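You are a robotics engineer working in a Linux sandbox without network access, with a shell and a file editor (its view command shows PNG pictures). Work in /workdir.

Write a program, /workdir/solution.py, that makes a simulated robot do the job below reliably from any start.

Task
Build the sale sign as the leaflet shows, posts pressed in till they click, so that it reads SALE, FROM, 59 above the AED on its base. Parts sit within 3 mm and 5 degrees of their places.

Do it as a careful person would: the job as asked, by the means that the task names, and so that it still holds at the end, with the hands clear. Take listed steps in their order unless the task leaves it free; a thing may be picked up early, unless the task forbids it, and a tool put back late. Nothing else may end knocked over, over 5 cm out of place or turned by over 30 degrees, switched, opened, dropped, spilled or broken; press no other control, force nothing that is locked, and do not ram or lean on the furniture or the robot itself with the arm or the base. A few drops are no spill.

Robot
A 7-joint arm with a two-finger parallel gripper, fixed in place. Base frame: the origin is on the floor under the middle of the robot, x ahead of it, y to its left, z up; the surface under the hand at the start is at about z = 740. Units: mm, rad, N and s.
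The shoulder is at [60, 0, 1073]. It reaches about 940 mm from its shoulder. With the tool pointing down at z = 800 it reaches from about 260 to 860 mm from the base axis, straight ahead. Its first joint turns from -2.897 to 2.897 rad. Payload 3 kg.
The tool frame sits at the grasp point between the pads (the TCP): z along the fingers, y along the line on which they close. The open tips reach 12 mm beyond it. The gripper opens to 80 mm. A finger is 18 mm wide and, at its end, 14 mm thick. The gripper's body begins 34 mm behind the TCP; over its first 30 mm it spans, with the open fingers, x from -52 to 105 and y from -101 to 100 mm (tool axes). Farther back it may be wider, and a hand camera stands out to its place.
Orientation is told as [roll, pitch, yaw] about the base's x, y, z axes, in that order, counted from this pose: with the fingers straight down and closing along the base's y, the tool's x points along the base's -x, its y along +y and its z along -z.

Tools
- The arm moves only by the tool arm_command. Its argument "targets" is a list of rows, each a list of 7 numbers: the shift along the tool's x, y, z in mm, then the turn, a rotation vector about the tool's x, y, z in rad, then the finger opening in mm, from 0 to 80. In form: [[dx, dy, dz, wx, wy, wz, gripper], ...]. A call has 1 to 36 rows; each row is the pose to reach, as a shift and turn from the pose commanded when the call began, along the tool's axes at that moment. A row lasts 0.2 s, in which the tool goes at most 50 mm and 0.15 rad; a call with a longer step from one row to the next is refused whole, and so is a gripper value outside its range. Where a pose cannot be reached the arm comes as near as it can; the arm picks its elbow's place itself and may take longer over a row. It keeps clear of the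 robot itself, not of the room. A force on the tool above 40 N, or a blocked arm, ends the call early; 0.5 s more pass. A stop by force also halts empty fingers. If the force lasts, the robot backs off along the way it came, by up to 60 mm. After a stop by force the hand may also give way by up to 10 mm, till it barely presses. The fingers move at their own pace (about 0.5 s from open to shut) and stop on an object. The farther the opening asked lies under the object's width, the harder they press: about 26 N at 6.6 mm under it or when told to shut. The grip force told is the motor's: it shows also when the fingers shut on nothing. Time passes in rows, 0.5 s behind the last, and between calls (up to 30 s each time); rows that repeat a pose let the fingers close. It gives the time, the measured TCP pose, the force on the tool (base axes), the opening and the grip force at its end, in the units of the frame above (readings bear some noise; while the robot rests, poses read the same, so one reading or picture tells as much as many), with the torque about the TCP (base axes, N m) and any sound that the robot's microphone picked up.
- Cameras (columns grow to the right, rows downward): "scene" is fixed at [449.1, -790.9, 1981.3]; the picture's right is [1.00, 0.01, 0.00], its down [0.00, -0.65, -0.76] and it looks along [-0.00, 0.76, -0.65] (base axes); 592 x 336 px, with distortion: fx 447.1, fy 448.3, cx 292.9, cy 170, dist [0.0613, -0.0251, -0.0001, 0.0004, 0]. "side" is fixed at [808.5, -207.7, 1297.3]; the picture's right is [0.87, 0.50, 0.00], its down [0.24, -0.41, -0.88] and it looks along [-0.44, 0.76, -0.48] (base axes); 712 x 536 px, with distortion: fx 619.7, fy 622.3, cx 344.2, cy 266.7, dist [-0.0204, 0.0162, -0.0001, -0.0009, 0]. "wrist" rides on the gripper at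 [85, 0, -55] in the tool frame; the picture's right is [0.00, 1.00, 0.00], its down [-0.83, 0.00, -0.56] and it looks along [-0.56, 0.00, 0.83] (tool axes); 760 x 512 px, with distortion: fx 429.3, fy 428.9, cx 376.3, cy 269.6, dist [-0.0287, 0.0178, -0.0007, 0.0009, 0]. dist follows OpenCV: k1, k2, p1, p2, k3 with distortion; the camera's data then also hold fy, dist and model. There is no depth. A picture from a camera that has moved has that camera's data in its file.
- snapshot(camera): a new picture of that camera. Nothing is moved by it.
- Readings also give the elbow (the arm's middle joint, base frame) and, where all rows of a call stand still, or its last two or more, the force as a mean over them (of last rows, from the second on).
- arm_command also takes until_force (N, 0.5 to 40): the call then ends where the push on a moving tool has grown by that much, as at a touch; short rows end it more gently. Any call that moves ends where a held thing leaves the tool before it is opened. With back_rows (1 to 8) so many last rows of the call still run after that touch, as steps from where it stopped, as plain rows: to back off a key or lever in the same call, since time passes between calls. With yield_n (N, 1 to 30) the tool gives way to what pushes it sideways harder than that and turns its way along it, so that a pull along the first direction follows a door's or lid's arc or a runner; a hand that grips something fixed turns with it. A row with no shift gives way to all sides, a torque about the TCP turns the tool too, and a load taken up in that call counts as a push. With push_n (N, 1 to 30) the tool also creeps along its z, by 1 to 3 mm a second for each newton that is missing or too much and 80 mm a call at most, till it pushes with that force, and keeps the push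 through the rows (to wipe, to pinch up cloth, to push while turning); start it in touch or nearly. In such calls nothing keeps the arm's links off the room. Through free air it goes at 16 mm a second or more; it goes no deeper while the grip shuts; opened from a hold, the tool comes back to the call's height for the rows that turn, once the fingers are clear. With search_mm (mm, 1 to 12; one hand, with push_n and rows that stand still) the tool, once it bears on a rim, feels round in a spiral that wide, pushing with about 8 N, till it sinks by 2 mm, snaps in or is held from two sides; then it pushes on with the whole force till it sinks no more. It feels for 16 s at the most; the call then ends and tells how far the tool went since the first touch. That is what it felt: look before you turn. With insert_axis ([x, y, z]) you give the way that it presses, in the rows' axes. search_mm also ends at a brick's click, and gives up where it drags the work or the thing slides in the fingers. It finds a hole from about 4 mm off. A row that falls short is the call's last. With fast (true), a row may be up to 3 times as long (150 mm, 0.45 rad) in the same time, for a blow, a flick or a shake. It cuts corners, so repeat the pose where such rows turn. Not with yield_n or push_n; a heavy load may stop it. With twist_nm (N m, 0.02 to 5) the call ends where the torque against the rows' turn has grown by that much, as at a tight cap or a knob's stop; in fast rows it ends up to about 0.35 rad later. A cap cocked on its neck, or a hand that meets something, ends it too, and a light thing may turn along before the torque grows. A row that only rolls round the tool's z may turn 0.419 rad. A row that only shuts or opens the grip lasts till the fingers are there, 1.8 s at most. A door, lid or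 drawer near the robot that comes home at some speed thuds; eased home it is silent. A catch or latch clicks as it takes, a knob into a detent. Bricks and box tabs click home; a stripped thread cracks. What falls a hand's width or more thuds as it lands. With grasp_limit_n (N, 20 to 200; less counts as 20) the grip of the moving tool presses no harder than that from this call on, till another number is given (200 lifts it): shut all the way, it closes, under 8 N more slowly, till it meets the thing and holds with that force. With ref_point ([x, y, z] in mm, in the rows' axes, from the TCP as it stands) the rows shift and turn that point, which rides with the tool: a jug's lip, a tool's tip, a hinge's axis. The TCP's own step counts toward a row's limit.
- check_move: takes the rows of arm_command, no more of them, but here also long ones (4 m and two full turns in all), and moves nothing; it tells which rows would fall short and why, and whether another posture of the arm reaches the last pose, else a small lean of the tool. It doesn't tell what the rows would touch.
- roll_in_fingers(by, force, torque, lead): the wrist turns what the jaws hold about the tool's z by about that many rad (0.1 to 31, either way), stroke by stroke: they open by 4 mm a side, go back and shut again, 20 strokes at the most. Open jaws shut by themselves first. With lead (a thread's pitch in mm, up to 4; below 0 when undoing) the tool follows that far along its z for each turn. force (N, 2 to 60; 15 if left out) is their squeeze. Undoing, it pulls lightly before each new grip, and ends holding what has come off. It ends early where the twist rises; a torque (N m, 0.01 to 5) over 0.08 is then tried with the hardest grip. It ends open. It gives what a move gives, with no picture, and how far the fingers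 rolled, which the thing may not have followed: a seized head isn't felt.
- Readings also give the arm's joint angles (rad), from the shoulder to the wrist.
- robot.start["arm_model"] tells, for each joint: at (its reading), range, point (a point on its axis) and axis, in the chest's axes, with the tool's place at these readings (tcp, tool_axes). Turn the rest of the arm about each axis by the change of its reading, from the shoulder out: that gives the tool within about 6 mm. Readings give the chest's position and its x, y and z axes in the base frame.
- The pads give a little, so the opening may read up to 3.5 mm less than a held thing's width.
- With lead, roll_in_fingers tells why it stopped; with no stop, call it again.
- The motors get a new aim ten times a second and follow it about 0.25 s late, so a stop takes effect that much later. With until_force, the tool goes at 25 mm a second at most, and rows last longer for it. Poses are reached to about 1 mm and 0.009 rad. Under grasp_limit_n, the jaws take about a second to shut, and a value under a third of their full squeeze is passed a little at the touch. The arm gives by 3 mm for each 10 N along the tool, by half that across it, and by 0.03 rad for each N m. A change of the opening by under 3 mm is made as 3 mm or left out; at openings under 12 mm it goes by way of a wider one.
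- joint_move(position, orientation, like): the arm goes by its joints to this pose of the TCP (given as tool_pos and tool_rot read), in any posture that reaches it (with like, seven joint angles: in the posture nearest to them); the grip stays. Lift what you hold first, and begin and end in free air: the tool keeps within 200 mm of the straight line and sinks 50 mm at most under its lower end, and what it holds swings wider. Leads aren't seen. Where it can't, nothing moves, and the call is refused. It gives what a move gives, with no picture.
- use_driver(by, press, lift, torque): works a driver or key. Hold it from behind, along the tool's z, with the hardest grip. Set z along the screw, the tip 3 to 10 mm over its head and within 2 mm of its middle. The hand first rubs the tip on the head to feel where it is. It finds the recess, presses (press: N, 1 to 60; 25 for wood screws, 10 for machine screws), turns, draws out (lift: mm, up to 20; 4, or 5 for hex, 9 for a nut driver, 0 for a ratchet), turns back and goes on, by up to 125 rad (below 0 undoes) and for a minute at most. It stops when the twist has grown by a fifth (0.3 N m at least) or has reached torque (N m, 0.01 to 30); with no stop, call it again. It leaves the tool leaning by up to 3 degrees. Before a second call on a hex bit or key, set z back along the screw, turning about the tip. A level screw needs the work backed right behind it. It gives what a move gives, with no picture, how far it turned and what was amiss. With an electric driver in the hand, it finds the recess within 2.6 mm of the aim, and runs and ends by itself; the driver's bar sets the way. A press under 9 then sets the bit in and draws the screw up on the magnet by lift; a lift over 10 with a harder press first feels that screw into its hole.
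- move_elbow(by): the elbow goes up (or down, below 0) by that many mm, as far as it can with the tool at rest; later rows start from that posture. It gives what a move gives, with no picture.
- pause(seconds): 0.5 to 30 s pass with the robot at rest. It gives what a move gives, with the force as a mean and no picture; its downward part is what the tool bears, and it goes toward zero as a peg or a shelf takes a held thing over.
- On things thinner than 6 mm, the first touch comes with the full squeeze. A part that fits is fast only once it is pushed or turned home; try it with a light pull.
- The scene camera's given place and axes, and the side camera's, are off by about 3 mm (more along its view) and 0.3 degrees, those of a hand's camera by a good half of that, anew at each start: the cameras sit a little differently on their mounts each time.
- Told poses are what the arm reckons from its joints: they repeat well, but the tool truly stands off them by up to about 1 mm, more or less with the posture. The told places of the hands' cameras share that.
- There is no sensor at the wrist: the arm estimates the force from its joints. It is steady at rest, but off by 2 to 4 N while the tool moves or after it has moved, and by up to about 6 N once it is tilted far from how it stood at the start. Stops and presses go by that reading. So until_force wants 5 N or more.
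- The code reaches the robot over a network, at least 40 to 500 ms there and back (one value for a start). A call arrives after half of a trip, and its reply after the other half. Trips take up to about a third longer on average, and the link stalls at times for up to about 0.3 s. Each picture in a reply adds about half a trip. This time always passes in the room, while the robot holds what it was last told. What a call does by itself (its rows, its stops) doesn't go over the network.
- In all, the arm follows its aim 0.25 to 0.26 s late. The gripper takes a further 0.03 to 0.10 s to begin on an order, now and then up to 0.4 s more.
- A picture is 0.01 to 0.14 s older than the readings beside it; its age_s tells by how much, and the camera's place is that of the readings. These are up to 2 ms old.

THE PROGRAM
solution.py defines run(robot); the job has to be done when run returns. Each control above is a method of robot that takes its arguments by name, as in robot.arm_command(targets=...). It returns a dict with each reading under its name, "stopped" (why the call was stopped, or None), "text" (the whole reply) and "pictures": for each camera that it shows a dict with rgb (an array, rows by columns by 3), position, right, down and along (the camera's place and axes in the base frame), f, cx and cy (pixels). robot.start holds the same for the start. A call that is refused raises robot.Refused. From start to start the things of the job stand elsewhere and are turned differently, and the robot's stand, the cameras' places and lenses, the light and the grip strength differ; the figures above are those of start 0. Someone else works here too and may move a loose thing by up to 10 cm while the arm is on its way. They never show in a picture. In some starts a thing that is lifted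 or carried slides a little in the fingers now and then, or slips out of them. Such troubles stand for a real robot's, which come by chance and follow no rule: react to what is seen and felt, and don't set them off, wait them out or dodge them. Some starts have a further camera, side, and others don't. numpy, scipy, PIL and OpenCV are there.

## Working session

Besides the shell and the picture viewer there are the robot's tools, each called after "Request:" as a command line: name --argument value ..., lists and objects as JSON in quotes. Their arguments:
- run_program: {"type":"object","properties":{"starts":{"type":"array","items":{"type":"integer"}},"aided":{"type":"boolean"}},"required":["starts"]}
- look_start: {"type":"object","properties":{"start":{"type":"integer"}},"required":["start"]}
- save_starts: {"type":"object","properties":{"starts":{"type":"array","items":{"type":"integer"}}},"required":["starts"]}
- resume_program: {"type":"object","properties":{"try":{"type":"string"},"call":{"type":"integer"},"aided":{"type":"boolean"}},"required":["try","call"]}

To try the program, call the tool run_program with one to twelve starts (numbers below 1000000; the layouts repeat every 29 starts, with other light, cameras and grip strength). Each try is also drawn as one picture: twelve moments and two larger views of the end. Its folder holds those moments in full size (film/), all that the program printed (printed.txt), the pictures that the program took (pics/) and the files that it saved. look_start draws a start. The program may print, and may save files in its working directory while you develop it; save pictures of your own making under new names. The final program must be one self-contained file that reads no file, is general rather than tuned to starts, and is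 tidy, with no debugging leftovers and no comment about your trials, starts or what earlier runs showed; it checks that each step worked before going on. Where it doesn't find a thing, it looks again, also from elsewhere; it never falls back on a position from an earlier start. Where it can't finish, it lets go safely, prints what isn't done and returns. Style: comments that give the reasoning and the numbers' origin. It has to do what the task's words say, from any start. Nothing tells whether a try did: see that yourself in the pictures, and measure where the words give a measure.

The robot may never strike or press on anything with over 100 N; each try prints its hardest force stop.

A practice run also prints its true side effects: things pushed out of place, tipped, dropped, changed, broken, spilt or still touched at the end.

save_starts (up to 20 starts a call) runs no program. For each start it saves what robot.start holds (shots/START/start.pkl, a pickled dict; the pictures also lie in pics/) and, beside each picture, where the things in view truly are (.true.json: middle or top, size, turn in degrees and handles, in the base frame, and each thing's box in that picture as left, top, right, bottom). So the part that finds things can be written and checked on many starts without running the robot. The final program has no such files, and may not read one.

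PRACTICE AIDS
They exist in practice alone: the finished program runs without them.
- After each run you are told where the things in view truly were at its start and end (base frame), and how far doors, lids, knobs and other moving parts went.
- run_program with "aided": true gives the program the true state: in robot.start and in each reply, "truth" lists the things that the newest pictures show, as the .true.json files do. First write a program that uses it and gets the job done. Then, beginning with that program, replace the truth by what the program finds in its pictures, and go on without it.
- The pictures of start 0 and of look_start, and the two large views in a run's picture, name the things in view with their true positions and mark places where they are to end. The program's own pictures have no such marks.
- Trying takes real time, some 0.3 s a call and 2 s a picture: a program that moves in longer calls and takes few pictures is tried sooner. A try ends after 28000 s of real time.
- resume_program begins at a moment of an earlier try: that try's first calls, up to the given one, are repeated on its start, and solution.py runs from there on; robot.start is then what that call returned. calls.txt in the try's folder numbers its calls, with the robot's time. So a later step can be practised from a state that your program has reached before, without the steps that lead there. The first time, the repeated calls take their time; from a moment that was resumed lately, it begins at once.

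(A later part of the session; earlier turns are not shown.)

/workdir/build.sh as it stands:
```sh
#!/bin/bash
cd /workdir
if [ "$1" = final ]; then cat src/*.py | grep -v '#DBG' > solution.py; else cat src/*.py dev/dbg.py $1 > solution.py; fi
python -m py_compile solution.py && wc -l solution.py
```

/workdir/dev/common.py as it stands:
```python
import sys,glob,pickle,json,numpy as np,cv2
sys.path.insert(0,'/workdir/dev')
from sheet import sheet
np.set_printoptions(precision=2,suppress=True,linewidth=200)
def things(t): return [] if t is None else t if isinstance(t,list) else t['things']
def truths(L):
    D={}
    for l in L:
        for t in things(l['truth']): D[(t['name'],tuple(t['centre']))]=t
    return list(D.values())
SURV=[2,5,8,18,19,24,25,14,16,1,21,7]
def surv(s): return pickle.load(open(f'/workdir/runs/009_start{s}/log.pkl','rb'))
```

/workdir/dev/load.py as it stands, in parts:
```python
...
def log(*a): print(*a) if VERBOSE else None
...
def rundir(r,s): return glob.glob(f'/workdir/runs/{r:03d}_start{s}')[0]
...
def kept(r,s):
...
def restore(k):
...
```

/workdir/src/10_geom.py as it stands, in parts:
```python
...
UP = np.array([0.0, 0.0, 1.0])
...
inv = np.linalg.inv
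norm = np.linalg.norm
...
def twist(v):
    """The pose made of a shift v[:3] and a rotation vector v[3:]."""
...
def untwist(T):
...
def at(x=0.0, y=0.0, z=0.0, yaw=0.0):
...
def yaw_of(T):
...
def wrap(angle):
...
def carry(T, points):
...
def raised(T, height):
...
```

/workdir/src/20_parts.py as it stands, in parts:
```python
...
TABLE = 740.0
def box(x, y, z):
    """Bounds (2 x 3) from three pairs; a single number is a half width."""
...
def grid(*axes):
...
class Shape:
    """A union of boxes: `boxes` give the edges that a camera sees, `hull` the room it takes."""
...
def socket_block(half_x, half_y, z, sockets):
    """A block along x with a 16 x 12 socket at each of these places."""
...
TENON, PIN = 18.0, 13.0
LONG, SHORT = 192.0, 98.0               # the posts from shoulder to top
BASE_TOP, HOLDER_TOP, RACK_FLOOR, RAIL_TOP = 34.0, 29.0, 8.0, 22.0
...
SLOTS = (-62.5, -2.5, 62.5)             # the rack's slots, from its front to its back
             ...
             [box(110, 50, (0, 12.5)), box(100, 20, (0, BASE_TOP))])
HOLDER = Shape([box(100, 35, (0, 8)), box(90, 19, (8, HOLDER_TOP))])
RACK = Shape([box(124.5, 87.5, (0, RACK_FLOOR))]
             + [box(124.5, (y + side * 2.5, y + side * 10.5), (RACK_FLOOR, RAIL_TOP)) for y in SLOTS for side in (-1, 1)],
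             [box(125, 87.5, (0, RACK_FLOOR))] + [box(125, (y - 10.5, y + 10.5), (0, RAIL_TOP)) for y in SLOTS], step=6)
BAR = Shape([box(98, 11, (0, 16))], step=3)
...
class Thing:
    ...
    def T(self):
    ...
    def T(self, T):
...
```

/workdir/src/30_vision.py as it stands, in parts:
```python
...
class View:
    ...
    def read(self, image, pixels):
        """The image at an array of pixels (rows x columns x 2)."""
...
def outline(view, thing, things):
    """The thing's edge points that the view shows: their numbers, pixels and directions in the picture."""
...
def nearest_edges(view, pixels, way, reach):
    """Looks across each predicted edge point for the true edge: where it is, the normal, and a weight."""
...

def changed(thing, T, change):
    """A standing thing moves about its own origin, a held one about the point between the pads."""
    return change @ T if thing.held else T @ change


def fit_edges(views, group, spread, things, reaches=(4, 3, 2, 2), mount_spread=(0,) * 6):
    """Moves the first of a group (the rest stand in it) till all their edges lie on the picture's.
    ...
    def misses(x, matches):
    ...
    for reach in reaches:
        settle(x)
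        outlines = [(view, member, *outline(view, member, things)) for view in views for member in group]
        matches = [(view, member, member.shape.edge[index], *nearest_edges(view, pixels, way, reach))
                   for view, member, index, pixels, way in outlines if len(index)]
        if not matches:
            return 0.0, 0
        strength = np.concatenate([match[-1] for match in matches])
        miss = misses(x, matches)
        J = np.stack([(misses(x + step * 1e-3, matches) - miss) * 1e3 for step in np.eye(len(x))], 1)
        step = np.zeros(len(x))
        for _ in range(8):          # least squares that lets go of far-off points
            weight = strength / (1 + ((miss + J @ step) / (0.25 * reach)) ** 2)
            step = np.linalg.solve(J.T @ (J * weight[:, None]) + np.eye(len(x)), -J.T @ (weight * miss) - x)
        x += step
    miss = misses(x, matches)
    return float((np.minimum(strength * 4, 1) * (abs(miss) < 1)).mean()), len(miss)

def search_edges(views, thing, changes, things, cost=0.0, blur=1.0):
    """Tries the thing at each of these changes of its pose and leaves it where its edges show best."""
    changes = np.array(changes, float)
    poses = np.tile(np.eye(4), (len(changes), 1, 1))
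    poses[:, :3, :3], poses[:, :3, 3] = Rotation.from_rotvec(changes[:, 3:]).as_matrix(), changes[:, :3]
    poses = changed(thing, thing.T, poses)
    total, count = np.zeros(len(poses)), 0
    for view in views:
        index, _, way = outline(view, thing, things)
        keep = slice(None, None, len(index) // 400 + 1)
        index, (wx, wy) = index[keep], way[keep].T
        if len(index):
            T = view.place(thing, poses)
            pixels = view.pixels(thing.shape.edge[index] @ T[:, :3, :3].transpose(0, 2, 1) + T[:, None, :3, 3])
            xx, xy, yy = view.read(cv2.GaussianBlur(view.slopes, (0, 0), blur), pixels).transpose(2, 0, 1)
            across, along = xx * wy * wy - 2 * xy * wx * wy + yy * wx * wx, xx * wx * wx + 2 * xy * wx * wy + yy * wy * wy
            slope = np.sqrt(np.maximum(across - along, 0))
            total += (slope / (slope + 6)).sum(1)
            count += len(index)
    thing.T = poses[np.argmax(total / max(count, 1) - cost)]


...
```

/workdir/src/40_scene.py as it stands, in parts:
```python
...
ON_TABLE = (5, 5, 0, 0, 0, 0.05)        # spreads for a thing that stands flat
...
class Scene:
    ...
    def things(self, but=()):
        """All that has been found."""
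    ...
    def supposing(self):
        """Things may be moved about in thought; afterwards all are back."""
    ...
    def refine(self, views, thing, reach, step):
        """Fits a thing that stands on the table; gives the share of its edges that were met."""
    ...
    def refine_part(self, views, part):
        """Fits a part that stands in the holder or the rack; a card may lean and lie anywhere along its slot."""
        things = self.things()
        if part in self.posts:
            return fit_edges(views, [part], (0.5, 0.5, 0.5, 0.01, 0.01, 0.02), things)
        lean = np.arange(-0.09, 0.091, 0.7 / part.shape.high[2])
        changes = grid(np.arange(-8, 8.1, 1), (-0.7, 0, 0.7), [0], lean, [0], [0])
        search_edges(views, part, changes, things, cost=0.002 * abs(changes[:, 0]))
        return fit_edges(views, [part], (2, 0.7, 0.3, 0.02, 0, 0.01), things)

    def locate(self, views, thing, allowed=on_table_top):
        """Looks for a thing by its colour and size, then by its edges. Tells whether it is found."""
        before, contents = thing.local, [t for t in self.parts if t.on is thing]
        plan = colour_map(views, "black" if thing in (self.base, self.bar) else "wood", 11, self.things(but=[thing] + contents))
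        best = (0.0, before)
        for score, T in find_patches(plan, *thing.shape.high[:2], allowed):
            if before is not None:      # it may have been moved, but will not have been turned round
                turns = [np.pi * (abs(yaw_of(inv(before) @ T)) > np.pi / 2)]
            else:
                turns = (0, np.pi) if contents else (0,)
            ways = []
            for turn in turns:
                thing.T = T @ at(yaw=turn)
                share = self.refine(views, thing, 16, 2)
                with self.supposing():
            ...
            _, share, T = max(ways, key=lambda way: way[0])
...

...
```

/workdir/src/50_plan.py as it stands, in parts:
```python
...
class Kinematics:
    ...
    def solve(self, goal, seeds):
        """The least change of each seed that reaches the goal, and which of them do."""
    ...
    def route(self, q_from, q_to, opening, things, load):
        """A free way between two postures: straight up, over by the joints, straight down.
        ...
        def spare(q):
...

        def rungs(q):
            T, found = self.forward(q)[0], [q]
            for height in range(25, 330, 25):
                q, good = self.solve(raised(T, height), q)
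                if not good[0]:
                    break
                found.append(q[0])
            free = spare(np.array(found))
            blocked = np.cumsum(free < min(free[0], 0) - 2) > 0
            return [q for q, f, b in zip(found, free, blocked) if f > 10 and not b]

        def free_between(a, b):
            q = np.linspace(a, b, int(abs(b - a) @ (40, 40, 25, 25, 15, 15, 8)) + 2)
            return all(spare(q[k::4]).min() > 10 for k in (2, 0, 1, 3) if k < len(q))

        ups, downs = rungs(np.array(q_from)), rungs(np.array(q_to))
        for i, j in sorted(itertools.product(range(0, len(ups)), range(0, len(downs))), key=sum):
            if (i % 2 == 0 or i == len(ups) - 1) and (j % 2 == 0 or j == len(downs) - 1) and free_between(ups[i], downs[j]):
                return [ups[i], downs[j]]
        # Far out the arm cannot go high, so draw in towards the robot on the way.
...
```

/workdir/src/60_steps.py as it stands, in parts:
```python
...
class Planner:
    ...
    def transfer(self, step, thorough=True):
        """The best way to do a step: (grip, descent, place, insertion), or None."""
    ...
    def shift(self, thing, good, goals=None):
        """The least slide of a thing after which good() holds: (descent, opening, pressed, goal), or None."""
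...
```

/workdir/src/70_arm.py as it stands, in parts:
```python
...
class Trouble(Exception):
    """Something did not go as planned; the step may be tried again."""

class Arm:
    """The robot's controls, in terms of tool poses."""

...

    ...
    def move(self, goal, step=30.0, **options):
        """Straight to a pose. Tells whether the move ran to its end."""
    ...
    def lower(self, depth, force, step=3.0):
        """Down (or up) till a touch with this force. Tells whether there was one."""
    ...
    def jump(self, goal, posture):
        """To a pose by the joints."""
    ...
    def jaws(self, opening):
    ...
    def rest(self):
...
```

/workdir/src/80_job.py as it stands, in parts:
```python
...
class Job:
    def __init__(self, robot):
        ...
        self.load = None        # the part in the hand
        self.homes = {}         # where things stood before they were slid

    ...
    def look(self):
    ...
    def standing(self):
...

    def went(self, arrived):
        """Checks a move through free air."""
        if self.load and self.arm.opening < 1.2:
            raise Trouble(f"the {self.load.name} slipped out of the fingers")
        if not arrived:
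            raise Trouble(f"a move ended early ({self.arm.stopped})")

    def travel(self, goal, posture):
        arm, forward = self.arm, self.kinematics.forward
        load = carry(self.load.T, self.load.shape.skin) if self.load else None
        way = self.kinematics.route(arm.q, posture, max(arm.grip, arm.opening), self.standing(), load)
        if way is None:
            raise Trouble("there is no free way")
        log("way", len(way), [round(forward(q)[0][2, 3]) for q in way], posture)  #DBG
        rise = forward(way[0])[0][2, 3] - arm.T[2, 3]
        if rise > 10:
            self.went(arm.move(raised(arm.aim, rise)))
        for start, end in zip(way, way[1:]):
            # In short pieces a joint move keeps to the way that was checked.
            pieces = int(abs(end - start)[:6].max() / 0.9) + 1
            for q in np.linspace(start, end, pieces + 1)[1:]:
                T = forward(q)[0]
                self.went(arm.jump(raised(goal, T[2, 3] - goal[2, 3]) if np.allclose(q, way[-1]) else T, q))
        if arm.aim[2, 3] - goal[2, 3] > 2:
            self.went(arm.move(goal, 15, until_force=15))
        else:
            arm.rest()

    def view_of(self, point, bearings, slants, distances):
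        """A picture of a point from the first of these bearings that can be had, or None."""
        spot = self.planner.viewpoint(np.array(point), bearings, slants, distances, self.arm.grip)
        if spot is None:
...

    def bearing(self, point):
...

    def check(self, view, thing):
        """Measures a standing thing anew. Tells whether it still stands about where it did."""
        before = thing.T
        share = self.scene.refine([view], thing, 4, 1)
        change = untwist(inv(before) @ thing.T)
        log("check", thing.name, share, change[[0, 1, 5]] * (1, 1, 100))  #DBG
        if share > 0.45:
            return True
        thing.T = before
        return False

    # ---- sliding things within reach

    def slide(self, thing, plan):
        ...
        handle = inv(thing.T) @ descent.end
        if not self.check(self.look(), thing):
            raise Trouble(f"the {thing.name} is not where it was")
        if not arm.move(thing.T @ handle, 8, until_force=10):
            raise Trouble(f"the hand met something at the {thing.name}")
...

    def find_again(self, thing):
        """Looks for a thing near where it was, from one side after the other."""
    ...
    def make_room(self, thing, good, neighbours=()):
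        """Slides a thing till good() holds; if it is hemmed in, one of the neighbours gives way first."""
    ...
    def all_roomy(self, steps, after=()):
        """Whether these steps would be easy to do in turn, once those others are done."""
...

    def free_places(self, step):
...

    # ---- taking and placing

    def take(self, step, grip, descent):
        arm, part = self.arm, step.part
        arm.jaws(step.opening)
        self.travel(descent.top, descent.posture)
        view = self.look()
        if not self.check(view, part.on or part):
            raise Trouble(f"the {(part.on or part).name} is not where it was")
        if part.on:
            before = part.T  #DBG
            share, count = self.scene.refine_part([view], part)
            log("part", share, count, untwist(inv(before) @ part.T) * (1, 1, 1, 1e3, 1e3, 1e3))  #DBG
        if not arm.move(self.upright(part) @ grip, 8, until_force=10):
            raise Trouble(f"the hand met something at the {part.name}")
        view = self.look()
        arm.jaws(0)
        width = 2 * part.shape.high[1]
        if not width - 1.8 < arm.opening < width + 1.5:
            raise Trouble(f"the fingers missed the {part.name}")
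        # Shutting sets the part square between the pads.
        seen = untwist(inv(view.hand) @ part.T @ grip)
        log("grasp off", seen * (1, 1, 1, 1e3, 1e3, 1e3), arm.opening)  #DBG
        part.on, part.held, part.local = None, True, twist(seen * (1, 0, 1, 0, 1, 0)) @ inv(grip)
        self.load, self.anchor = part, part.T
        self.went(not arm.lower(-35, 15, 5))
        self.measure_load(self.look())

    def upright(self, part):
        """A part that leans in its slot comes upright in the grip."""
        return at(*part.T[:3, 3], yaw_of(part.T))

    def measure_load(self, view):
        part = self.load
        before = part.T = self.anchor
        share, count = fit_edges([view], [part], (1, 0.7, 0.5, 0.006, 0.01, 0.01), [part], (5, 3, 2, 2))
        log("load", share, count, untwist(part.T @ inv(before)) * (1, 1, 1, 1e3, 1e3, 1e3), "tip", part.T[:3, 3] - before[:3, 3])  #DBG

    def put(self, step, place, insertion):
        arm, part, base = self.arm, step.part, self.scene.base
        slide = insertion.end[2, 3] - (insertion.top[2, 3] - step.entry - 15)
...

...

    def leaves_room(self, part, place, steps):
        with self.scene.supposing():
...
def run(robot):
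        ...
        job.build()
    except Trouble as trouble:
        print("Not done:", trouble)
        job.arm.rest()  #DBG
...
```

```bash
cd /workdir; cat > dev/t_dims.py <<'E'
from load import *
import re
def events(r,s,word):
    return [int(re.search(r'#(\d+)',l).group(1)) for l in open(rundir(r,s)+'/log.txt') if word in l]
def opt(name,attr,make,p,steps,every):
    EV=[(s,i) for s in range(1,13) for i in events(11,s,'check '+name)][::every]
    VS=[restore(kept(11,s)[i]) for s,i in EV]
    for v,S in VS:
        t=getattr(S,attr); t.shape=make(**p); S.refine([v],t,4,1)
    def score(p):
        sh=make(**p); tot=[]
        for v,S in VS:
            t=getattr(S,attr); t.shape=sh
            with S.supposing():
                fit_edges([v],[t],ON_TABLE,S.things(),(3,2))
                i,px,w=outline(v,t,S.things()); f,n,wt=nearest_edges(v,px,w,2); e=((f-px)*n).sum(1)
                tot.append((np.minimum(wt*4,1)*np.exp(-(e/0.8)**2)).mean())
        return np.mean(tot)
    best=score(p); print(name,len(VS),best)
    for it in range(2):
        for k in p:
            for d in (steps,-steps):
                while True:
                    q=dict(p); q[k]+=d; sc=score(q)
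                    if sc>best+0.001: best,p=sc,q
                    else: break
        print(round(best,3),p,flush=True)
w=sys.argv[1]
if w=='h': opt('post holder','holder',lambda px,py,ph,bx,by,bh:Shape([box(px,py,(0,ph)),box(bx,by,(ph,bh))]),dict(px=100,py=35,ph=9,bx=90,by=20,bh=29),0.5,2)
if w=='r': opt('card rack','rack',lambda px,py,ph,bx,i,o,bh,s0,s1,s2:Shape([box(px,py,(0,ph))]+[box(bx,(y+sd*i,y+sd*o),(ph,bh)) for y in (s0,s1,s2) for sd in (-1,1)],step=6),dict(px=124.5,py=87.5,ph=8,bx=124.5,i=2.5,o=10.5,bh=22,s0=-62.5,s1=-2.5,s2=62.5),0.5,2)
if w=='b': opt('base','base',lambda px,py,ph,bx,by,bh:Shape([box(px,py,(0,ph))]+socket_block(bx,by,(ph,bh),(-82,0,82))),dict(px=110,py=50,ph=12.5,bx=100,by=20,bh=34),0.5,7)
E
cd dev; (python t_dims.py h; python t_dims.py b) > /tmp/a.txt & python t_dims.py r; wait; cat /tmp/a.txt
```

```text
card rack 18 0.6264701461022661
0.688 {'px': 124.5, 'py': 87.5, 'ph': 9.0, 'bx': 124.5, 'i': 2.5, 'o': 10.0, 'bh': 22.5, 's0': -62.5, 's1': -2.5, 's2': 62.5}
0.722 {'px': 124.5, 'py': 87.0, 'ph': 9.0, 'bx': 124.5, 'i': 2.5, 'o': 10.0, 'bh': 22.5, 's0': -62.5, 's1': -2.5, 's2': 62.5}
post holder 17 0.763898924508578
0.77 {'px': 100, 'py': 35, 'ph': 9.5, 'bx': 90, 'by': 20, 'bh': 29.5}
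0.781 {'px': 99.5, 'py': 35, 'ph': 10.5, 'bx': 90, 'by': 20, 'bh': 29.5}
base 30 0.7115212049299939
0.721 {'px': 110, 'py': 50, 'ph': 12.5, 'bx': 100, 'by': 20, 'bh': 33.0}
0.724 {'px': 110, 'py': 50, 'ph': 12.0, 'bx': 100, 'by': 20, 'bh': 33.0}
```

```bash
cd /workdir; python - <<'E'
p='src/20_parts.py'; s=open(p).read()
s=s.replace('''HOLDER = Shape([box(100, 35, (0, 8)), box(90, 19, (8, HOLDER_TOP))])''','''HOLDER = Shape([box(100, 35, (0, 10)), box(90, 20, (10, HOLDER_TOP))])''')
s=s.replace('''RACK = Shape([box(124.5, 87.5, (0, RACK_FLOOR))]
             + [box(124.5, (y + side * 2.5, y + side * 10.5), (RACK_FLOOR, RAIL_TOP)) for y in SLOTS for side in (-1, 1)],
             [box(125, 87.5, (0, RACK_FLOOR))] + [box(125, (y - 10.5, y + 10.5), (0, RAIL_TOP)) for y in SLOTS], step=6)''','''RACK = Shape([box(124.5, 87, (0, RACK_FLOOR))]
             + [box(124.5, (y + side * 2.5, y + side * 10), (RACK_FLOOR, RAIL_TOP)) for y in SLOTS for side in (-1, 1)],
             [box(125, 87.5, (0, RACK_FLOOR))] + [box(125, (y - 10.5, y + 10.5), (0, RAIL_TOP)) for y in SLOTS], step=6)''')
open(p,'w').write(s)
p='src/30_vision.py'; s=open(p).read()
s=s.replace('''def changed(thing, T, change):''','''def votes(along):
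    """Weights that give the edges of each direction an equal say: long ones alone do not show a shift along them."""
    weight = along @ (1 / np.maximum(along.sum(0), 12))
    return weight / weight.sum()


def changed(thing, T, change):''')
s=s.replace('''    miss = misses(x, matches)
    return float((np.minimum(strength * 4, 1) * (abs(miss) < 1)).mean()), len(miss)''','''    met = np.minimum(strength * 4, 1) * (abs(misses(x, matches)) < 1)
    return float(met @ votes(np.vstack([member.shape.along[index] for _, member, index, _, _ in outlines]))), len(met)''')
s=s.replace('''            total += (slope / (slope + 6)).sum(1)
''','''            total += slope / (slope + 6) @ votes(thing.shape.along[index]) * len(index)
''')
open(p,'w').write(s)
E
cat > dev/t1.py <<'E'
from load import *
import re
def events(r,s,word):
    return [int(re.search(r'#(\d+)',l).group(1)) for l in open(rundir(r,s)+'/log.txt') if word in l]
rng=np.random.default_rng(0)
for name,attr,ev in (('post holder','holder',1),('card rack','rack',1),('base','base',5),('top bar','bar',1)):
    good=[];shift=[];rand=[]
    for s,i in [(s,i) for s in range(1,13) for i in events(11,s,'check '+name)][::ev]:
        v,S=restore(kept(11,s)[i]); t=getattr(S,attr); T=t.T
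        good.append(S.refine([v],t,4,1))
        t.T=T@at(rng.choice([-1,1])*rng.uniform(15,60)); shift.append(S.refine([v],t,4,1))
        t.T=T@at(*rng.uniform(-50,50,2),0,rng.uniform(-.1,.1)); rand.append(S.refine([v],t,4,1))
    print(name,len(good),np.sort(good)[:6].round(2),np.median(good).round(2),'shift',np.sort(shift)[-6:].round(2),'rand',np.sort(rand)[-4:].round(2))
E
cd dev; time python t1.py
```

```text
post holder 34 [0.78 0.8  0.81 0.82 0.82 0.83] 0.91 shift [0.67 0.67 0.67 0.7  0.71 0.74] rand [0.5  0.52 0.6  0.82]
card rack 35 [0.74 0.74 0.81 0.81 0.82 0.86] 0.92 shift [0.35 0.38 0.41 0.42 0.49 0.52] rand [0.33 0.33 0.35 0.87]
base 42 [0.55 0.59 0.59 0.6  0.63 0.63] 0.76 shift [0.54 0.55 0.55 0.56 0.56 0.59] rand [0.42 0.49 0.52 0.57]
top bar 4 [0.71 0.79 0.82 0.89] 0.8 shift [0.41 0.41 0.45 0.59] rand [0.   0.01 0.12 0.58]
real	0m14.216s
user	0m14.093s
sys	0m0.424s
```

```bash
cd /workdir; python - <<'E'
p='src/40_scene.py'; s=open(p).read()
old=s[s.index('        lean = np.arange(-0.09'):s.index('    def locate(')]
new='''        lean = np.arange(-0.15, 0.151, 0.5 / part.shape.high[2])
        search_edges(views, part, grid([0], (-1, -0.5, 0, 0.5, 1), [0], lean, [0], [0]), things)
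        fit_edges(views, [part], (0, 0.7, 0, 0.02, 0, 0.01), things)
        along = grid(np.arange(-6, 6.1, 0.25), [0], [0], [0], [0], [0])
        search_edges(views, part, along, things, cost=0.01 * abs(along[:, 0]))
        return fit_edges(views, [part], (1, 0.7, 0.3, 0.02, 0, 0.01), things)

    def refine_held(self, view, part):
        """Fits the part in the hand. Between the pads it can only have sunk or swung, so that is searched for."""
        start, spread, found = part.T, (0.7, 0.7, 0.5, 0.012, 0.006, 0.01), []
        fit_edges([view], [part], spread, [part], (6, 4, 3, 2))
        part.T = twist(untwist(part.T @ inv(start)) * (0, 1, 0, 1, 0, 1)) @ start
        square, lever = part.T, norm(carry(part.T, part.shape.skin), axis=1).max()
        changes = grid([0], [0], np.arange(-3, 16, 0.4), [0], np.arange(-0.3, 0.3, 0.5 / lever), [0])
        for slipped in (False, True):
            part.T = square
            if slipped:
                search_edges([view], part, changes, [part], cost=0.003 * np.hypot(changes[:, 2], changes[:, 4] * lever))
            share, _ = fit_edges([view], [part], spread, [part], (3, 2, 2))
            found.append((share - 0.1 * slipped, share, part.T))
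        log("held", [f[1] for f in found], untwist(found[1][2] @ inv(start))[[0, 2, 4]] * (1, 1, 1e3))  #DBG
        _, share, part.T = max(found, key=lambda f: f[0])
        return share

'''
s=s.replace(old,new); open(p,'w').write(s)
E
cat > dev/t1.py <<'E'
from load import *
import re
def events(r,s,word):
    return [int(re.search(r'#(\d+)',l).group(1)) for l in open(rundir(r,s)+'/log.txt') if word in l]
R=11
for s in range(1,13):
    out=[]
    for i in events(R,s,'check card rack'):
        if i+1>=len(kept(R,s)) or i not in events(R,s,' part '): continue
        v,S=restore(kept(R,s)[i]); v2,S2=restore(kept(R,s)[i+1])
        k=np.argmax([norm(a.local-b.local) for a,b in zip(S.parts,S2.parts)]); p=S.parts[k]
        S.refine([v],S.rack,4,1); T0=p.T; sh,n=S.refine_part([v],p); T1=p.T
        sh2,n2=S.refine_part([v2],p)
        out.append('%s %.2f x%.1f | %.2f x%.1f y%.1f'%(p.name,sh,(inv(T0)@T1)[0,3],sh2,*(inv(T1)@p.T@at(z=p.shape.high[2]))[:2,3]))
    print(s,'   '.join(out))
E
cd dev; time python t1.py
```

```text
1 5 0.91 x-0.8 | 0.72 x-0.4 y0.1
2 5 1.00 x-1.0 | 0.96 x0.3 y-0.3
3 5 0.94 x-0.8 | 0.78 x0.6 y-0.0
4 5 0.96 x-0.2 | 0.99 x0.1 y0.0   9 0.97 x0.5 | 0.97 x-0.7 y-0.2
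5 
6 5 0.89 x-1.0 | 0.93 x-0.1 y0.4   9 0.98 x1.2 | 0.84 x0.3 y0.1   FROM 0.85 x0.7 | 0.69 x0.1 y0.1   SALE 0.84 x-0.4 | 0.83 x-0.0 y0.2
7 5 0.94 x-0.1 | 0.93 x0.3 y0.3   9 0.98 x0.6 | 0.92 x-0.2 y0.3   FROM 1.00 x-0.0 | 0.79 x0.0 y0.1   SALE 0.93 x-0.4 | 0.83 x-1.0 y-0.6
8 5 0.85 x-0.1 | 0.71 x0.4 y0.0
9 5 0.96 x-0.6 | 0.95 x0.3 y0.2
10 
11 5 0.92 x-0.3 | 0.84 x0.8 y0.1   9 0.99 x-0.1 | 0.76 x-0.5 y0.1   FROM 0.98 x-0.6 | 0.86 x-0.4 y-0.3
12 5 0.87 x-0.9 | 0.98 x-0.1 y-0.1   9 0.99 x-0.2 | 0.90 x-1.5 y-0.1   FROM 0.99 x-0.7 | 0.92 x-0.6 y-0.1   SALE 0.95 x-0.9 | 0.73 x-0.6 y-0.3
real	0m3.567s
user	0m3.553s
sys	0m0.228s
```

```bash
cd /workdir; cat > dev/t1.py <<'E'
from load import *
import re
def events(r,s,word):
    return [int(re.search(r'#(\d+)',l).group(1)) for l in open(rundir(r,s)+'/log.txt') if word in l]
R=11; rng=np.random.default_rng(1); res={}
for s in range(1,13):
    for n,i in enumerate(events(R,s,' load ')):
        v,S=restore(kept(R,s)[i]); p=[t for t in S.things() if t.held][0]; T0=p.T
        if s==11 and p.name=='FROM': continue
        sh=S.refine_held(v,p); T1=p.T
        ends=np.array([[p.shape.low[0],0,p.shape.low[2]],[p.shape.high[0],0,p.shape.low[2]]])
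        d0=abs(carry(T1,ends)-carry(T0,ends)).max(0)
        slip=twist([0,0,rng.uniform(0,8),0,rng.uniform(-.1,.1),0]); p.T=inv(slip)@T1
        sh2=S.refine_held(v,p); d1=abs(carry(p.T,ends)-carry(T1,ends)).max(0)
        res.setdefault(p.name,[]).append((s,i,sh,*d0,sh2,*d1))
for n,r in res.items():
    r=np.array(r); print(n,len(r),'share',np.sort(r[:,2])[:3].round(2),'moved',r[:,3:6].max(0).round(1),'slip err med',np.median(r[:,7:],0).round(1))
    for x in r[(r[:,3:6].max(1)>2)|(r[:,7:].max(1)>2)]: print('    ',x.round(2).tolist())
E
cd dev; time python t1.py
```

```text
first long post 22 share [0.5  0.57 0.59] moved [0.9 1.1 0.5] slip err med [2.4 0.  3.9]
     [1.0, 14.0, 0.62, 0.16, 0.2, 0.02, 0.38, 11.13, 0.04, 1.86]
     [2.0, 15.0, 0.7, 0.17, 0.14, 0.39, 0.73, 0.89, 0.05, 3.27]
     [3.0, 16.0, 0.79, 0.36, 0.28, 0.15, 0.75, 1.25, 0.01, 3.63]
     [4.0, 13.0, 0.66, 0.32, 0.28, 0.18, 0.5, 9.59, 0.15, 5.29]
     [4.0, 14.0, 0.68, 0.87, 0.21, 0.2, 0.68, 0.93, 0.02, 3.59]
     [5.0, 13.0, 0.5, 0.08, 0.4, 0.38, 0.31, 6.34, 0.04, 5.68]
     [5.0, 14.0, 0.61, 0.72, 0.18, 0.05, 0.56, 3.63, 0.07, 7.03]
     [6.0, 14.0, 0.71, 0.9, 0.26, 0.17, 0.78, 2.5, 0.02, 7.14]
     [7.0, 14.0, 0.78, 0.09, 0.05, 0.12, 0.81, 2.63, 0.03, 6.89]
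     [8.0, 13.0, 0.62, 0.58, 0.18, 0.3, 0.57, 4.77, 0.04, 6.66]
     [8.0, 14.0, 0.64, 0.72, 0.17, 0.09, 0.51, 10.37, 0.2, 6.23]
     [9.0, 14.0, 0.57, 0.86, 0.1, 0.13, 0.46, 10.54, 0.04, 5.12]
     [11.0, 13.0, 0.69, 0.7, 1.12, 0.08, 0.61, 1.09, 0.11, 2.75]
     [11.0, 14.0, 0.68, 0.44, 0.25, 0.03, 0.46, 11.62, 0.02, 4.15]
     [12.0, 13.0, 0.71, 0.22, 0.18, 0.45, 0.55, 7.28, 0.04, 8.27]
     [12.0, 14.0, 0.77, 0.18, 0.09, 0.1, 0.83, 2.39, 0.01, 7.75]
short post 22 share [0.57 0.62 0.62] moved [0.7 0.8 0.7] slip err med [1.7 0.1 2.3]
     [1.0, 21.0, 0.74, 0.05, 0.82, 0.64, 0.69, 1.81, 0.06, 3.02]
     [1.0, 22.0, 0.62, 0.01, 0.19, 0.13, 0.59, 1.83, 0.05, 6.72]
     [2.0, 24.0, 0.7, 0.18, 0.05, 0.39, 0.74, 4.1, 0.03, 6.33]
     [4.0, 22.0, 0.69, 0.08, 0.01, 0.23, 0.55, 5.35, 0.12, 2.44]
     [5.0, 21.0, 0.57, 0.67, 0.17, 0.49, 0.6, 1.65, 0.21, 2.24]
     [5.0, 22.0, 0.69, 0.1, 0.22, 0.45, 0.5, 7.39, 0.22, 7.43]
     [6.0, 21.0, 0.75, 0.01, 0.54, 0.71, 0.65, 1.95, 0.11, 2.66]
     [7.0, 22.0, 0.75, 0.03, 0.15, 0.12, 0.78, 5.31, 0.05, 8.33]
     [8.0, 21.0, 0.71, 0.04, 0.42, 0.37, 0.67, 1.92, 0.15, 2.7]
     [9.0, 21.0, 0.72, 0.12, 0.69, 0.44, 0.64, 2.4, 0.06, 7.89]
     [9.0, 22.0, 0.67, 0.22, 0.24, 0.21, 0.59, 2.13, 0.04, 2.71]
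     [11.0, 22.0, 0.73, 0.07, 0.13, 0.13, 0.75, 2.96, 0.04, 4.67]
second long post 20 share [0.64 0.66 0.68] moved [0.9 0.9 0.5] slip err med [0.3 0.  1.3]
     [1.0, 29.0, 0.73, 0.27, 0.6, 0.05, 0.49, 5.56, 0.04, 2.7]
     [1.0, 30.0, 0.75, 0.21, 0.2, 0.12, 0.64, 0.37, 0.03, 5.97]
     [2.0, 31.0, 0.69, 0.28, 0.02, 0.41, 0.64, 1.3, 0.02, 3.76]
     [3.0, 32.0, 0.69, 0.18, 0.1, 0.25, 0.57, 0.22, 0.02, 3.77]
     [4.0, 29.0, 0.77, 0.28, 0.08, 0.18, 0.59, 6.21, 0.04, 5.0]
     [4.0, 30.0, 0.71, 0.68, 0.13, 0.08, 0.64, 0.33, 0.02, 2.25]
     [6.0, 30.0, 0.64, 0.88, 0.22, 0.1, 0.51, 0.97, 0.04, 3.72]
     [8.0, 29.0, 0.68, 0.1, 0.18, 0.19, 0.84, 0.75, 0.02, 3.03]
     [8.0, 30.0, 0.73, 0.41, 0.09, 0.12, 0.85, 1.1, 0.02, 3.52]
     [9.0, 29.0, 0.7, 0.09, 0.64, 0.44, 0.63, 3.53, 0.04, 1.31]
5 13 share [0.78 0.79 0.79] moved [0.6 0.6 1.2] slip err med [0.3 0.2 1.2]
     [1.0, 37.0, 0.79, 0.58, 0.02, 0.47, 0.75, 4.81, 0.13, 4.13]
     [4.0, 37.0, 0.85, 0.32, 0.23, 0.39, 0.64, 8.01, 0.42, 4.42]
     [7.0, 37.0, 0.78, 0.33, 0.09, 0.48, 0.87, 14.0, 0.64, 13.87]
     [7.0, 38.0, 0.97, 0.3, 0.24, 0.18, 0.88, 1.25, 0.11, 3.43]
     [11.0, 37.0, 0.79, 0.33, 0.22, 1.21, 0.93, 11.97, 0.45, 11.78]
     [12.0, 37.0, 0.79, 0.15, 0.46, 0.17, 0.71, 2.84, 0.74, 7.26]
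9 10 share [0.66 0.7  0.76] moved [0.7 0.9 1.8] slip err med [2.5 0.1 2.7]
     [4.0, 45.0, 0.7, 0.2, 0.38, 0.17, 0.83, 13.99, 0.51, 14.26]
     [6.0, 45.0, 0.66, 0.26, 0.22, 0.24, 0.83, 12.93, 0.41, 13.21]
     [6.0, 46.0, 0.82, 0.43, 0.86, 0.23, 0.74, 3.41, 0.81, 4.29]
     [7.0, 45.0, 0.78, 0.11, 0.71, 0.18, 0.87, 13.2, 0.04, 13.31]
     [11.0, 45.0, 0.84, 0.6, 0.81, 1.83, 0.83, 12.42, 0.37, 11.5]
FROM 6 share [0.83 0.91 0.92] moved [0.6 0.4 3. ] slip err med [0.1 0.1 1.3]
     [6.0, 54.0, 0.83, 0.24, 0.13, 2.99, 0.9, 0.28, 0.1, 1.48]
     [7.0, 53.0, 0.92, 0.08, 0.08, 0.32, 0.96, 0.24, 0.12, 2.19]
SALE 6 share [0.85 0.88 0.92] moved [0.7 0.3 1.4] slip err med [0.4 0.1 1.5]
     [6.0, 61.0, 0.88, 0.73, 0.13, 0.55, 0.84, 1.6, 0.12, 2.32]
     [6.0, 62.0, 0.85, 0.16, 0.06, 0.31, 0.85, 0.04, 0.15, 2.06]
     [7.0, 62.0, 0.92, 0.17, 0.1, 0.45, 0.86, 2.06, 0.05, 2.95]
top bar 6 share [0.63 0.69 0.9 ] moved [0.5 0.8 4.5] slip err med [0.1 0.1 2.1]
     [6.0, 70.0, 0.69, 0.02, 0.09, 0.11, 0.8, 0.18, 0.19, 3.13]
     [7.0, 69.0, 0.91, 0.25, 0.65, 0.33, 0.88, 0.07, 0.1, 2.37]
     [7.0, 70.0, 0.9, 0.48, 0.3, 4.46, 0.37, 0.11, 3.57, 14.51]
real	0m25.362s
user	0m38.955s
sys	0m3.024s
```

```bash
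cd /workdir; python - <<'E'
p='src/50_plan.py'; s=open(p).read()
old=s[s.index('        def rungs(q):'):s.index('        def free_between')]
new='''        def rungs(q):
            """Postures above this one. Far out, the arm gets higher if it draws in a little as it rises."""
            T, ladders = self.forward(q)[0], []
            inward = (self.shoulder - T[:3, 3]) * (1, 1, 0)
            for slant in (0, 0.12, 0.3):
                found = [q]
                for height in range(25, 330, 25):
                    above, good = self.solve(at(*height * (UP + slant * inward / norm(inward))) @ T, found[-1])
                    if not good[0]:
                        break
                    found.append(above[0])
                free = spare(np.array(found))
                blocked = np.cumsum(free < min(free[0], 3) - 2) > 0
                ladders.append([q for q, f, b in zip(found, free, blocked) if f > 10 and not b])
                if len(ladders[-1]) > 6:
                    break
            return max(ladders, key=len)

'''
s=s.replace(old,new); open(p,'w').write(s)

p='src/80_job.py'; s=open(p).read()
old=s[s.index('    def went('):s.index('    def view_of(')]
new='''    def went(self, arrived):
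        """Checks a move, and that the load is still there."""
        part = self.load
        if part and self.arm.opening < 1.2:
            self.fell, self.load = self.arm.T @ part.T, None
            part.held, part.local = False, None
            raise Trouble(f"the {part.name} slipped out of the fingers")
        if not arrived:
            raise Trouble(f"a move ended early ({self.arm.stopped})")

    def travel(self, goal, posture):
        arm, forward = self.arm, self.kinematics.forward
        load = carry(self.load.T, self.load.shape.skin) if self.load else None
        way = self.kinematics.route(arm.q, posture, max(arm.grip, arm.opening), self.standing(), load)
        if way is None:
            raise Trouble("there is no free way")
        log("way", len(way), [round(forward(q)[0][2, 3]) for q in way], posture)  #DBG
        rise, sink = (forward(way[i])[0][:3, 3] - forward(q)[0][:3, 3] for i, q in ((0, arm.q), (-1, posture)))
        if rise[2] > 10:
            self.went(arm.move(at(*rise) @ arm.aim))
        for start, end in zip(way, way[1:]):
            # In short pieces a joint move keeps to the way that was checked.
            pieces = int(abs(end - start)[:6].max() / 0.9) + 1
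            for q in np.linspace(start, end, pieces + 1)[1:]:
                self.went(arm.jump(at(*sink) @ goal if np.allclose(q, way[-1]) else forward(q)[0], q))
        if sink[2] > 10:
            self.went(arm.move(goal, 15, until_force=15))
        else:
            arm.rest()

'''
s=s.replace(old,new)
old=s[s.index('    def check(self'):s.index('    # ---- sliding things')]
new='''    def check(self, view, thing):
        """Measures a standing thing anew. If it is not about where it was, it will have to be looked for."""
        before = thing.T
        share = self.scene.refine([view], thing, 4, 1)
        log("check", thing.name, share, untwist(inv(before) @ thing.T)[[0, 1, 5]] * (1, 1, 100))  #DBG
        if share < (0.45 if thing is self.scene.base else 0.55):        # black on black shows fewer edges
            thing.T, self.astray = before, thing
            raise Trouble(f"the {thing.name} is not where it was")

'''
s=s.replace(old,new)
s=s.replace('''        if not self.check(self.look(), thing):
            raise Trouble(f"the {thing.name} is not where it was")
''','''        self.check(self.look(), thing)
''')
s=s.replace('''        self.homes = {} ''','''        self.astray = None      # a thing that was not where it was expected
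        self.fell = None        # where a part was when it left the fingers
        self.homes = {} ''')
old=s[s.index('    # ---- taking and placing'):s.index('    def leaves_room')]
new='''    # ---- taking and placing

    def plan(self, step, later):
        """How to do the step; what is out of reach is slid nearer first."""
        scene, part = self.scene, step.part
        for _ in range(3):
            places = self.free_places(step)
            if part is scene.posts[0]:      # the short post must still be able to go in beside it
                places = [place for place in places if self.leaves_room(part, place, later[:2])] or places
            plan = self.planner.transfer(dataclasses.replace(step, places=places))
            if plan:
                return plan
            carrier = part.on or part
            steps = [step] + [s for s in later if s.part.on is carrier]
            neighbours = [t for t in (scene.holder, scene.rack, scene.bar) if t is not carrier]
            if not self.make_room(carrier, lambda: self.all_roomy(steps), neighbours):
                break
        raise Trouble(f"the {part.name} is out of reach")

    def take(self, part, grip, descent, opening):
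        arm, scene = self.arm, self.scene
        arm.jaws(opening)
        self.travel(descent.top, descent.posture)
        view = self.look()
        self.check(view, part.on or part)
        if part.on:
            before = part.T
            share, count = scene.refine_part([view], part)
            log("part", share, count, untwist(inv(before) @ part.T) * (1, 1, 1, 1e3, 1e3, 1e3))  #DBG
            if share < 0.5:
                part.T, self.astray = before, part.on
                raise Trouble(f"the {part.name} is not where it was")
        if not arm.move(self.upright(part) @ grip, 8, until_force=10):
            self.astray = part.on or part
            raise Trouble(f"the hand met something at the {part.name}")
        view = self.look()
        if part.on:
            scene.refine_part([view], part)
        arm.jaws(0)
        width = 2 * part.shape.high[1]
        if not width - 1.8 < arm.opening < width + 1.5:
            arm.jaws(opening)
            self.astray = part.on or part
            raise Trouble(f"the fingers missed the {part.name}")
        # Shutting sets the part square between the pads.
        seen = untwist(inv(view.hand) @ part.T @ grip)
        log("grasp off", seen * (1, 1, 1, 1e3, 1e3, 1e3), arm.opening)  #DBG
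        self.origin = (part.on, part.local)
        part.on, part.held, part.local = None, True, twist(seen * (1, 0, 1, 0, 1, 0)) @ inv(grip)
        self.load = part
        self.went(not arm.lower(-35, 15, 5))
        self.look()  #DBG

    def upright(self, part):
        """A part that leans in its slot comes upright in the grip."""
        return at(*part.T[:3, 3], yaw_of(part.T))

    def put(self, step, place, nudge):
        arm, part, base = self.arm, step.part, self.scene.base
        for _ in range(3):
            insertion = self.planner.insertion(step, place, inv(part.T))
            if insertion is None:
                raise Trouble(f"the {part.name} cannot be put in as it is held")
            self.travel(insertion.top, insertion.posture)
            view, before = self.look(), part.T
            self.check(view, base)
            share = self.scene.refine_held(view, part)
            log("load", share, untwist(part.T @ inv(before)) * (1, 1, 1, 1e3, 1e3, 1e3), "tip", part.T[:3, 3] - before[:3, 3])  #DBG
            if abs(carry(part.T, part.shape.skin) - carry(before, part.shape.skin)).max() < 4:
                break
        slide = insertion.end[2, 3] - (insertion.top[2, 3] - step.entry - 15)
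        for height in (7, 4, 2, 2):
            goal = raised(base.T @ place @ at(*nudge), step.entry + height)
            off = untwist(inv(goal) @ view.hand @ part.T)
            log("off", off * (1, 1, 1, 1e3, 1e3, 1e3))  #DBG
            if height < 7 and norm(off[:2]) < 0.7:
                break
            self.went(arm.move(arm.aim @ inv(view.hand) @ goal @ inv(part.T), 3, until_force=8))
            view = self.look()
            self.check(view, base)

        def height():
            return (inv(base.T @ place) @ arm.T @ part.T)[2, 3]

        arm.clicks = 0
        touched = arm.lower(height() - slide + (3 if slide == 0 else 0), 8, 3)
        self.went(True)
        log("down", touched, height(), slide)  #DBG
        if height() > slide + 4:
            self.went(not arm.lower(height() - step.entry - 15, 20, 5))
            raise Trouble(f"the {part.name} did not go in")
        if part in self.scene.posts:
            for force in (20, 28, 35):
                touched = arm.lower(16, force, 1.5)
                log("press", force, touched, height(), arm.clicks)  #DBG
                if arm.clicks:
                    break
        arm.jaws(step.opening)
        part.held, part.on, part.local, self.load = False, base, place, None
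        self.clear()

    def clear(self):
        """Straight up till the fingers are above the posts."""
        self.went(self.arm.move(raised(self.arm.aim, max(TABLE + BASE_TOP + LONG + PIN + 30 - self.arm.aim[2, 3], 30))))

    def verify(self, step):
        base, part = self.scene.base, step.part
        place = part.local
        sides = yaw_of(base.T) + np.array([np.pi / 2, -np.pi / 2])
        sides = sorted(sides, key=lambda side: abs(wrap(side - self.bearing(base.T[:3, 3]))))
        view = self.view_of(carry(base.T, [0, 0, 120]), [side + turn for turn in (0, 0.35, -0.35, 0.7, -0.7) for side in sides],
                            (0.9, 0.75, 0.6), (370, 430))
        if view is None:
            log("no view")  #DBG
            return True
        self.check(view, base)
        with self.scene.supposing():
            share, count = fit_edges([view], [part], (1, 0.2, 2, 0.003, 0.005, 0.003), self.scene.things())
            log("verify", part.name, share, count, untwist(inv(place) @ part.local) * (1, 1, 1, 1e3, 1e3, 1e3))  #DBG
        return share > 0.5

    def search(self, step, place):
        """Looks for a part that has left the fingers."""
        scene, part, arm = self.scene, step.part, self.arm
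        log("fell", part.name, self.fell[:3, 3])  #DBG
        self.went(arm.move(raised(arm.aim, 25)))
        off = (inv(scene.base.T @ place) @ self.fell)[:3, 3]
        if norm(off[:2]) < 10:
            self.clear()
            part.on, part.local = scene.base, place
            if self.verify(step):
                return
            part.on, part.local = None, None
        views = []
        for turn in (0, 0.9, -0.9):
            middle = np.r_[self.fell[:2, 3], TABLE + 20]
            views.append(self.view_of(middle, self.bearing(middle) + turn + np.array([0, 0.3, -0.3]), (0.5, 0.35, 0.65), (400, 340, 460)))
        views = [view for view in views if view]
        part.on, part.local = self.origin
        if part.on is scene.rack:
            scene.refine(views, scene.rack, 6, 1.5)
            search_edges(views, part, grid(np.arange(-25, 25.1, 1), [0], [0], np.arange(-0.15, 0.151, 0.01), [0], [0]), scene.things())
            share, count = fit_edges(views, [part], (2, 0.7, 1, 0.02, 0.02, 0.01), scene.things())
            log("in slot", share, count, untwist(inv(self.origin[1]) @ part.local))  #DBG
            if share > 0.6:
                return
        part.on, part.local = None, None
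        raise GiveUp(f"cannot find the {part.name}")

    def do(self, step, later):
        """One step, with whatever it takes to get over a mishap."""
        part, place, nudges = step.part, None, itertools.cycle([(0, 0), (0, 0), (1.2, 0), (-1.2, 0), (0, 1), (0, -1)])
        log("==", part.name)  #DBG
        for _ in range(14):
            try:
                if self.astray:
                    thing, self.astray = self.astray, None
                    self.find_again(thing)
                elif part.local is None:
                    self.search(step, place)
                elif part.held:
                    self.put(step, place, next(nudges))
                elif part.on is self.scene.base:
                    if self.verify(step):
                        return
                    raise GiveUp(f"the {part.name} is not seen in its place")
                else:
                    grip, descent, place, insertion = self.plan(step, later)
                    log("plan", grip[:3, 3], grip[:3, 2], place[:3, 3], descent.cost, insertion.cost)  #DBG
                    self.take(part, grip, descent, step.opening)
            except Trouble as trouble:
                print(f"Trying again: {trouble}.")
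                log("TROUBLE", trouble)  #DBG
        raise GiveUp(f"the {part.name} could not be put in")

'''
s=s.replace(old,new)
s=s.replace("    except Trouble as trouble:\n        print(\"Not done:\"","    except (Trouble, GiveUp) as trouble:\n        print(\"Not done:\"")
open(p,'w').write(s)
p='src/70_arm.py'; s=open(p).read()
s=s.replace('''class Arm:''','''class GiveUp(Exception):
    """The job cannot be finished."""


class Arm:''')
open(p,'w').write(s)
E
./build.sh
```

```text
1519 solution.py
```

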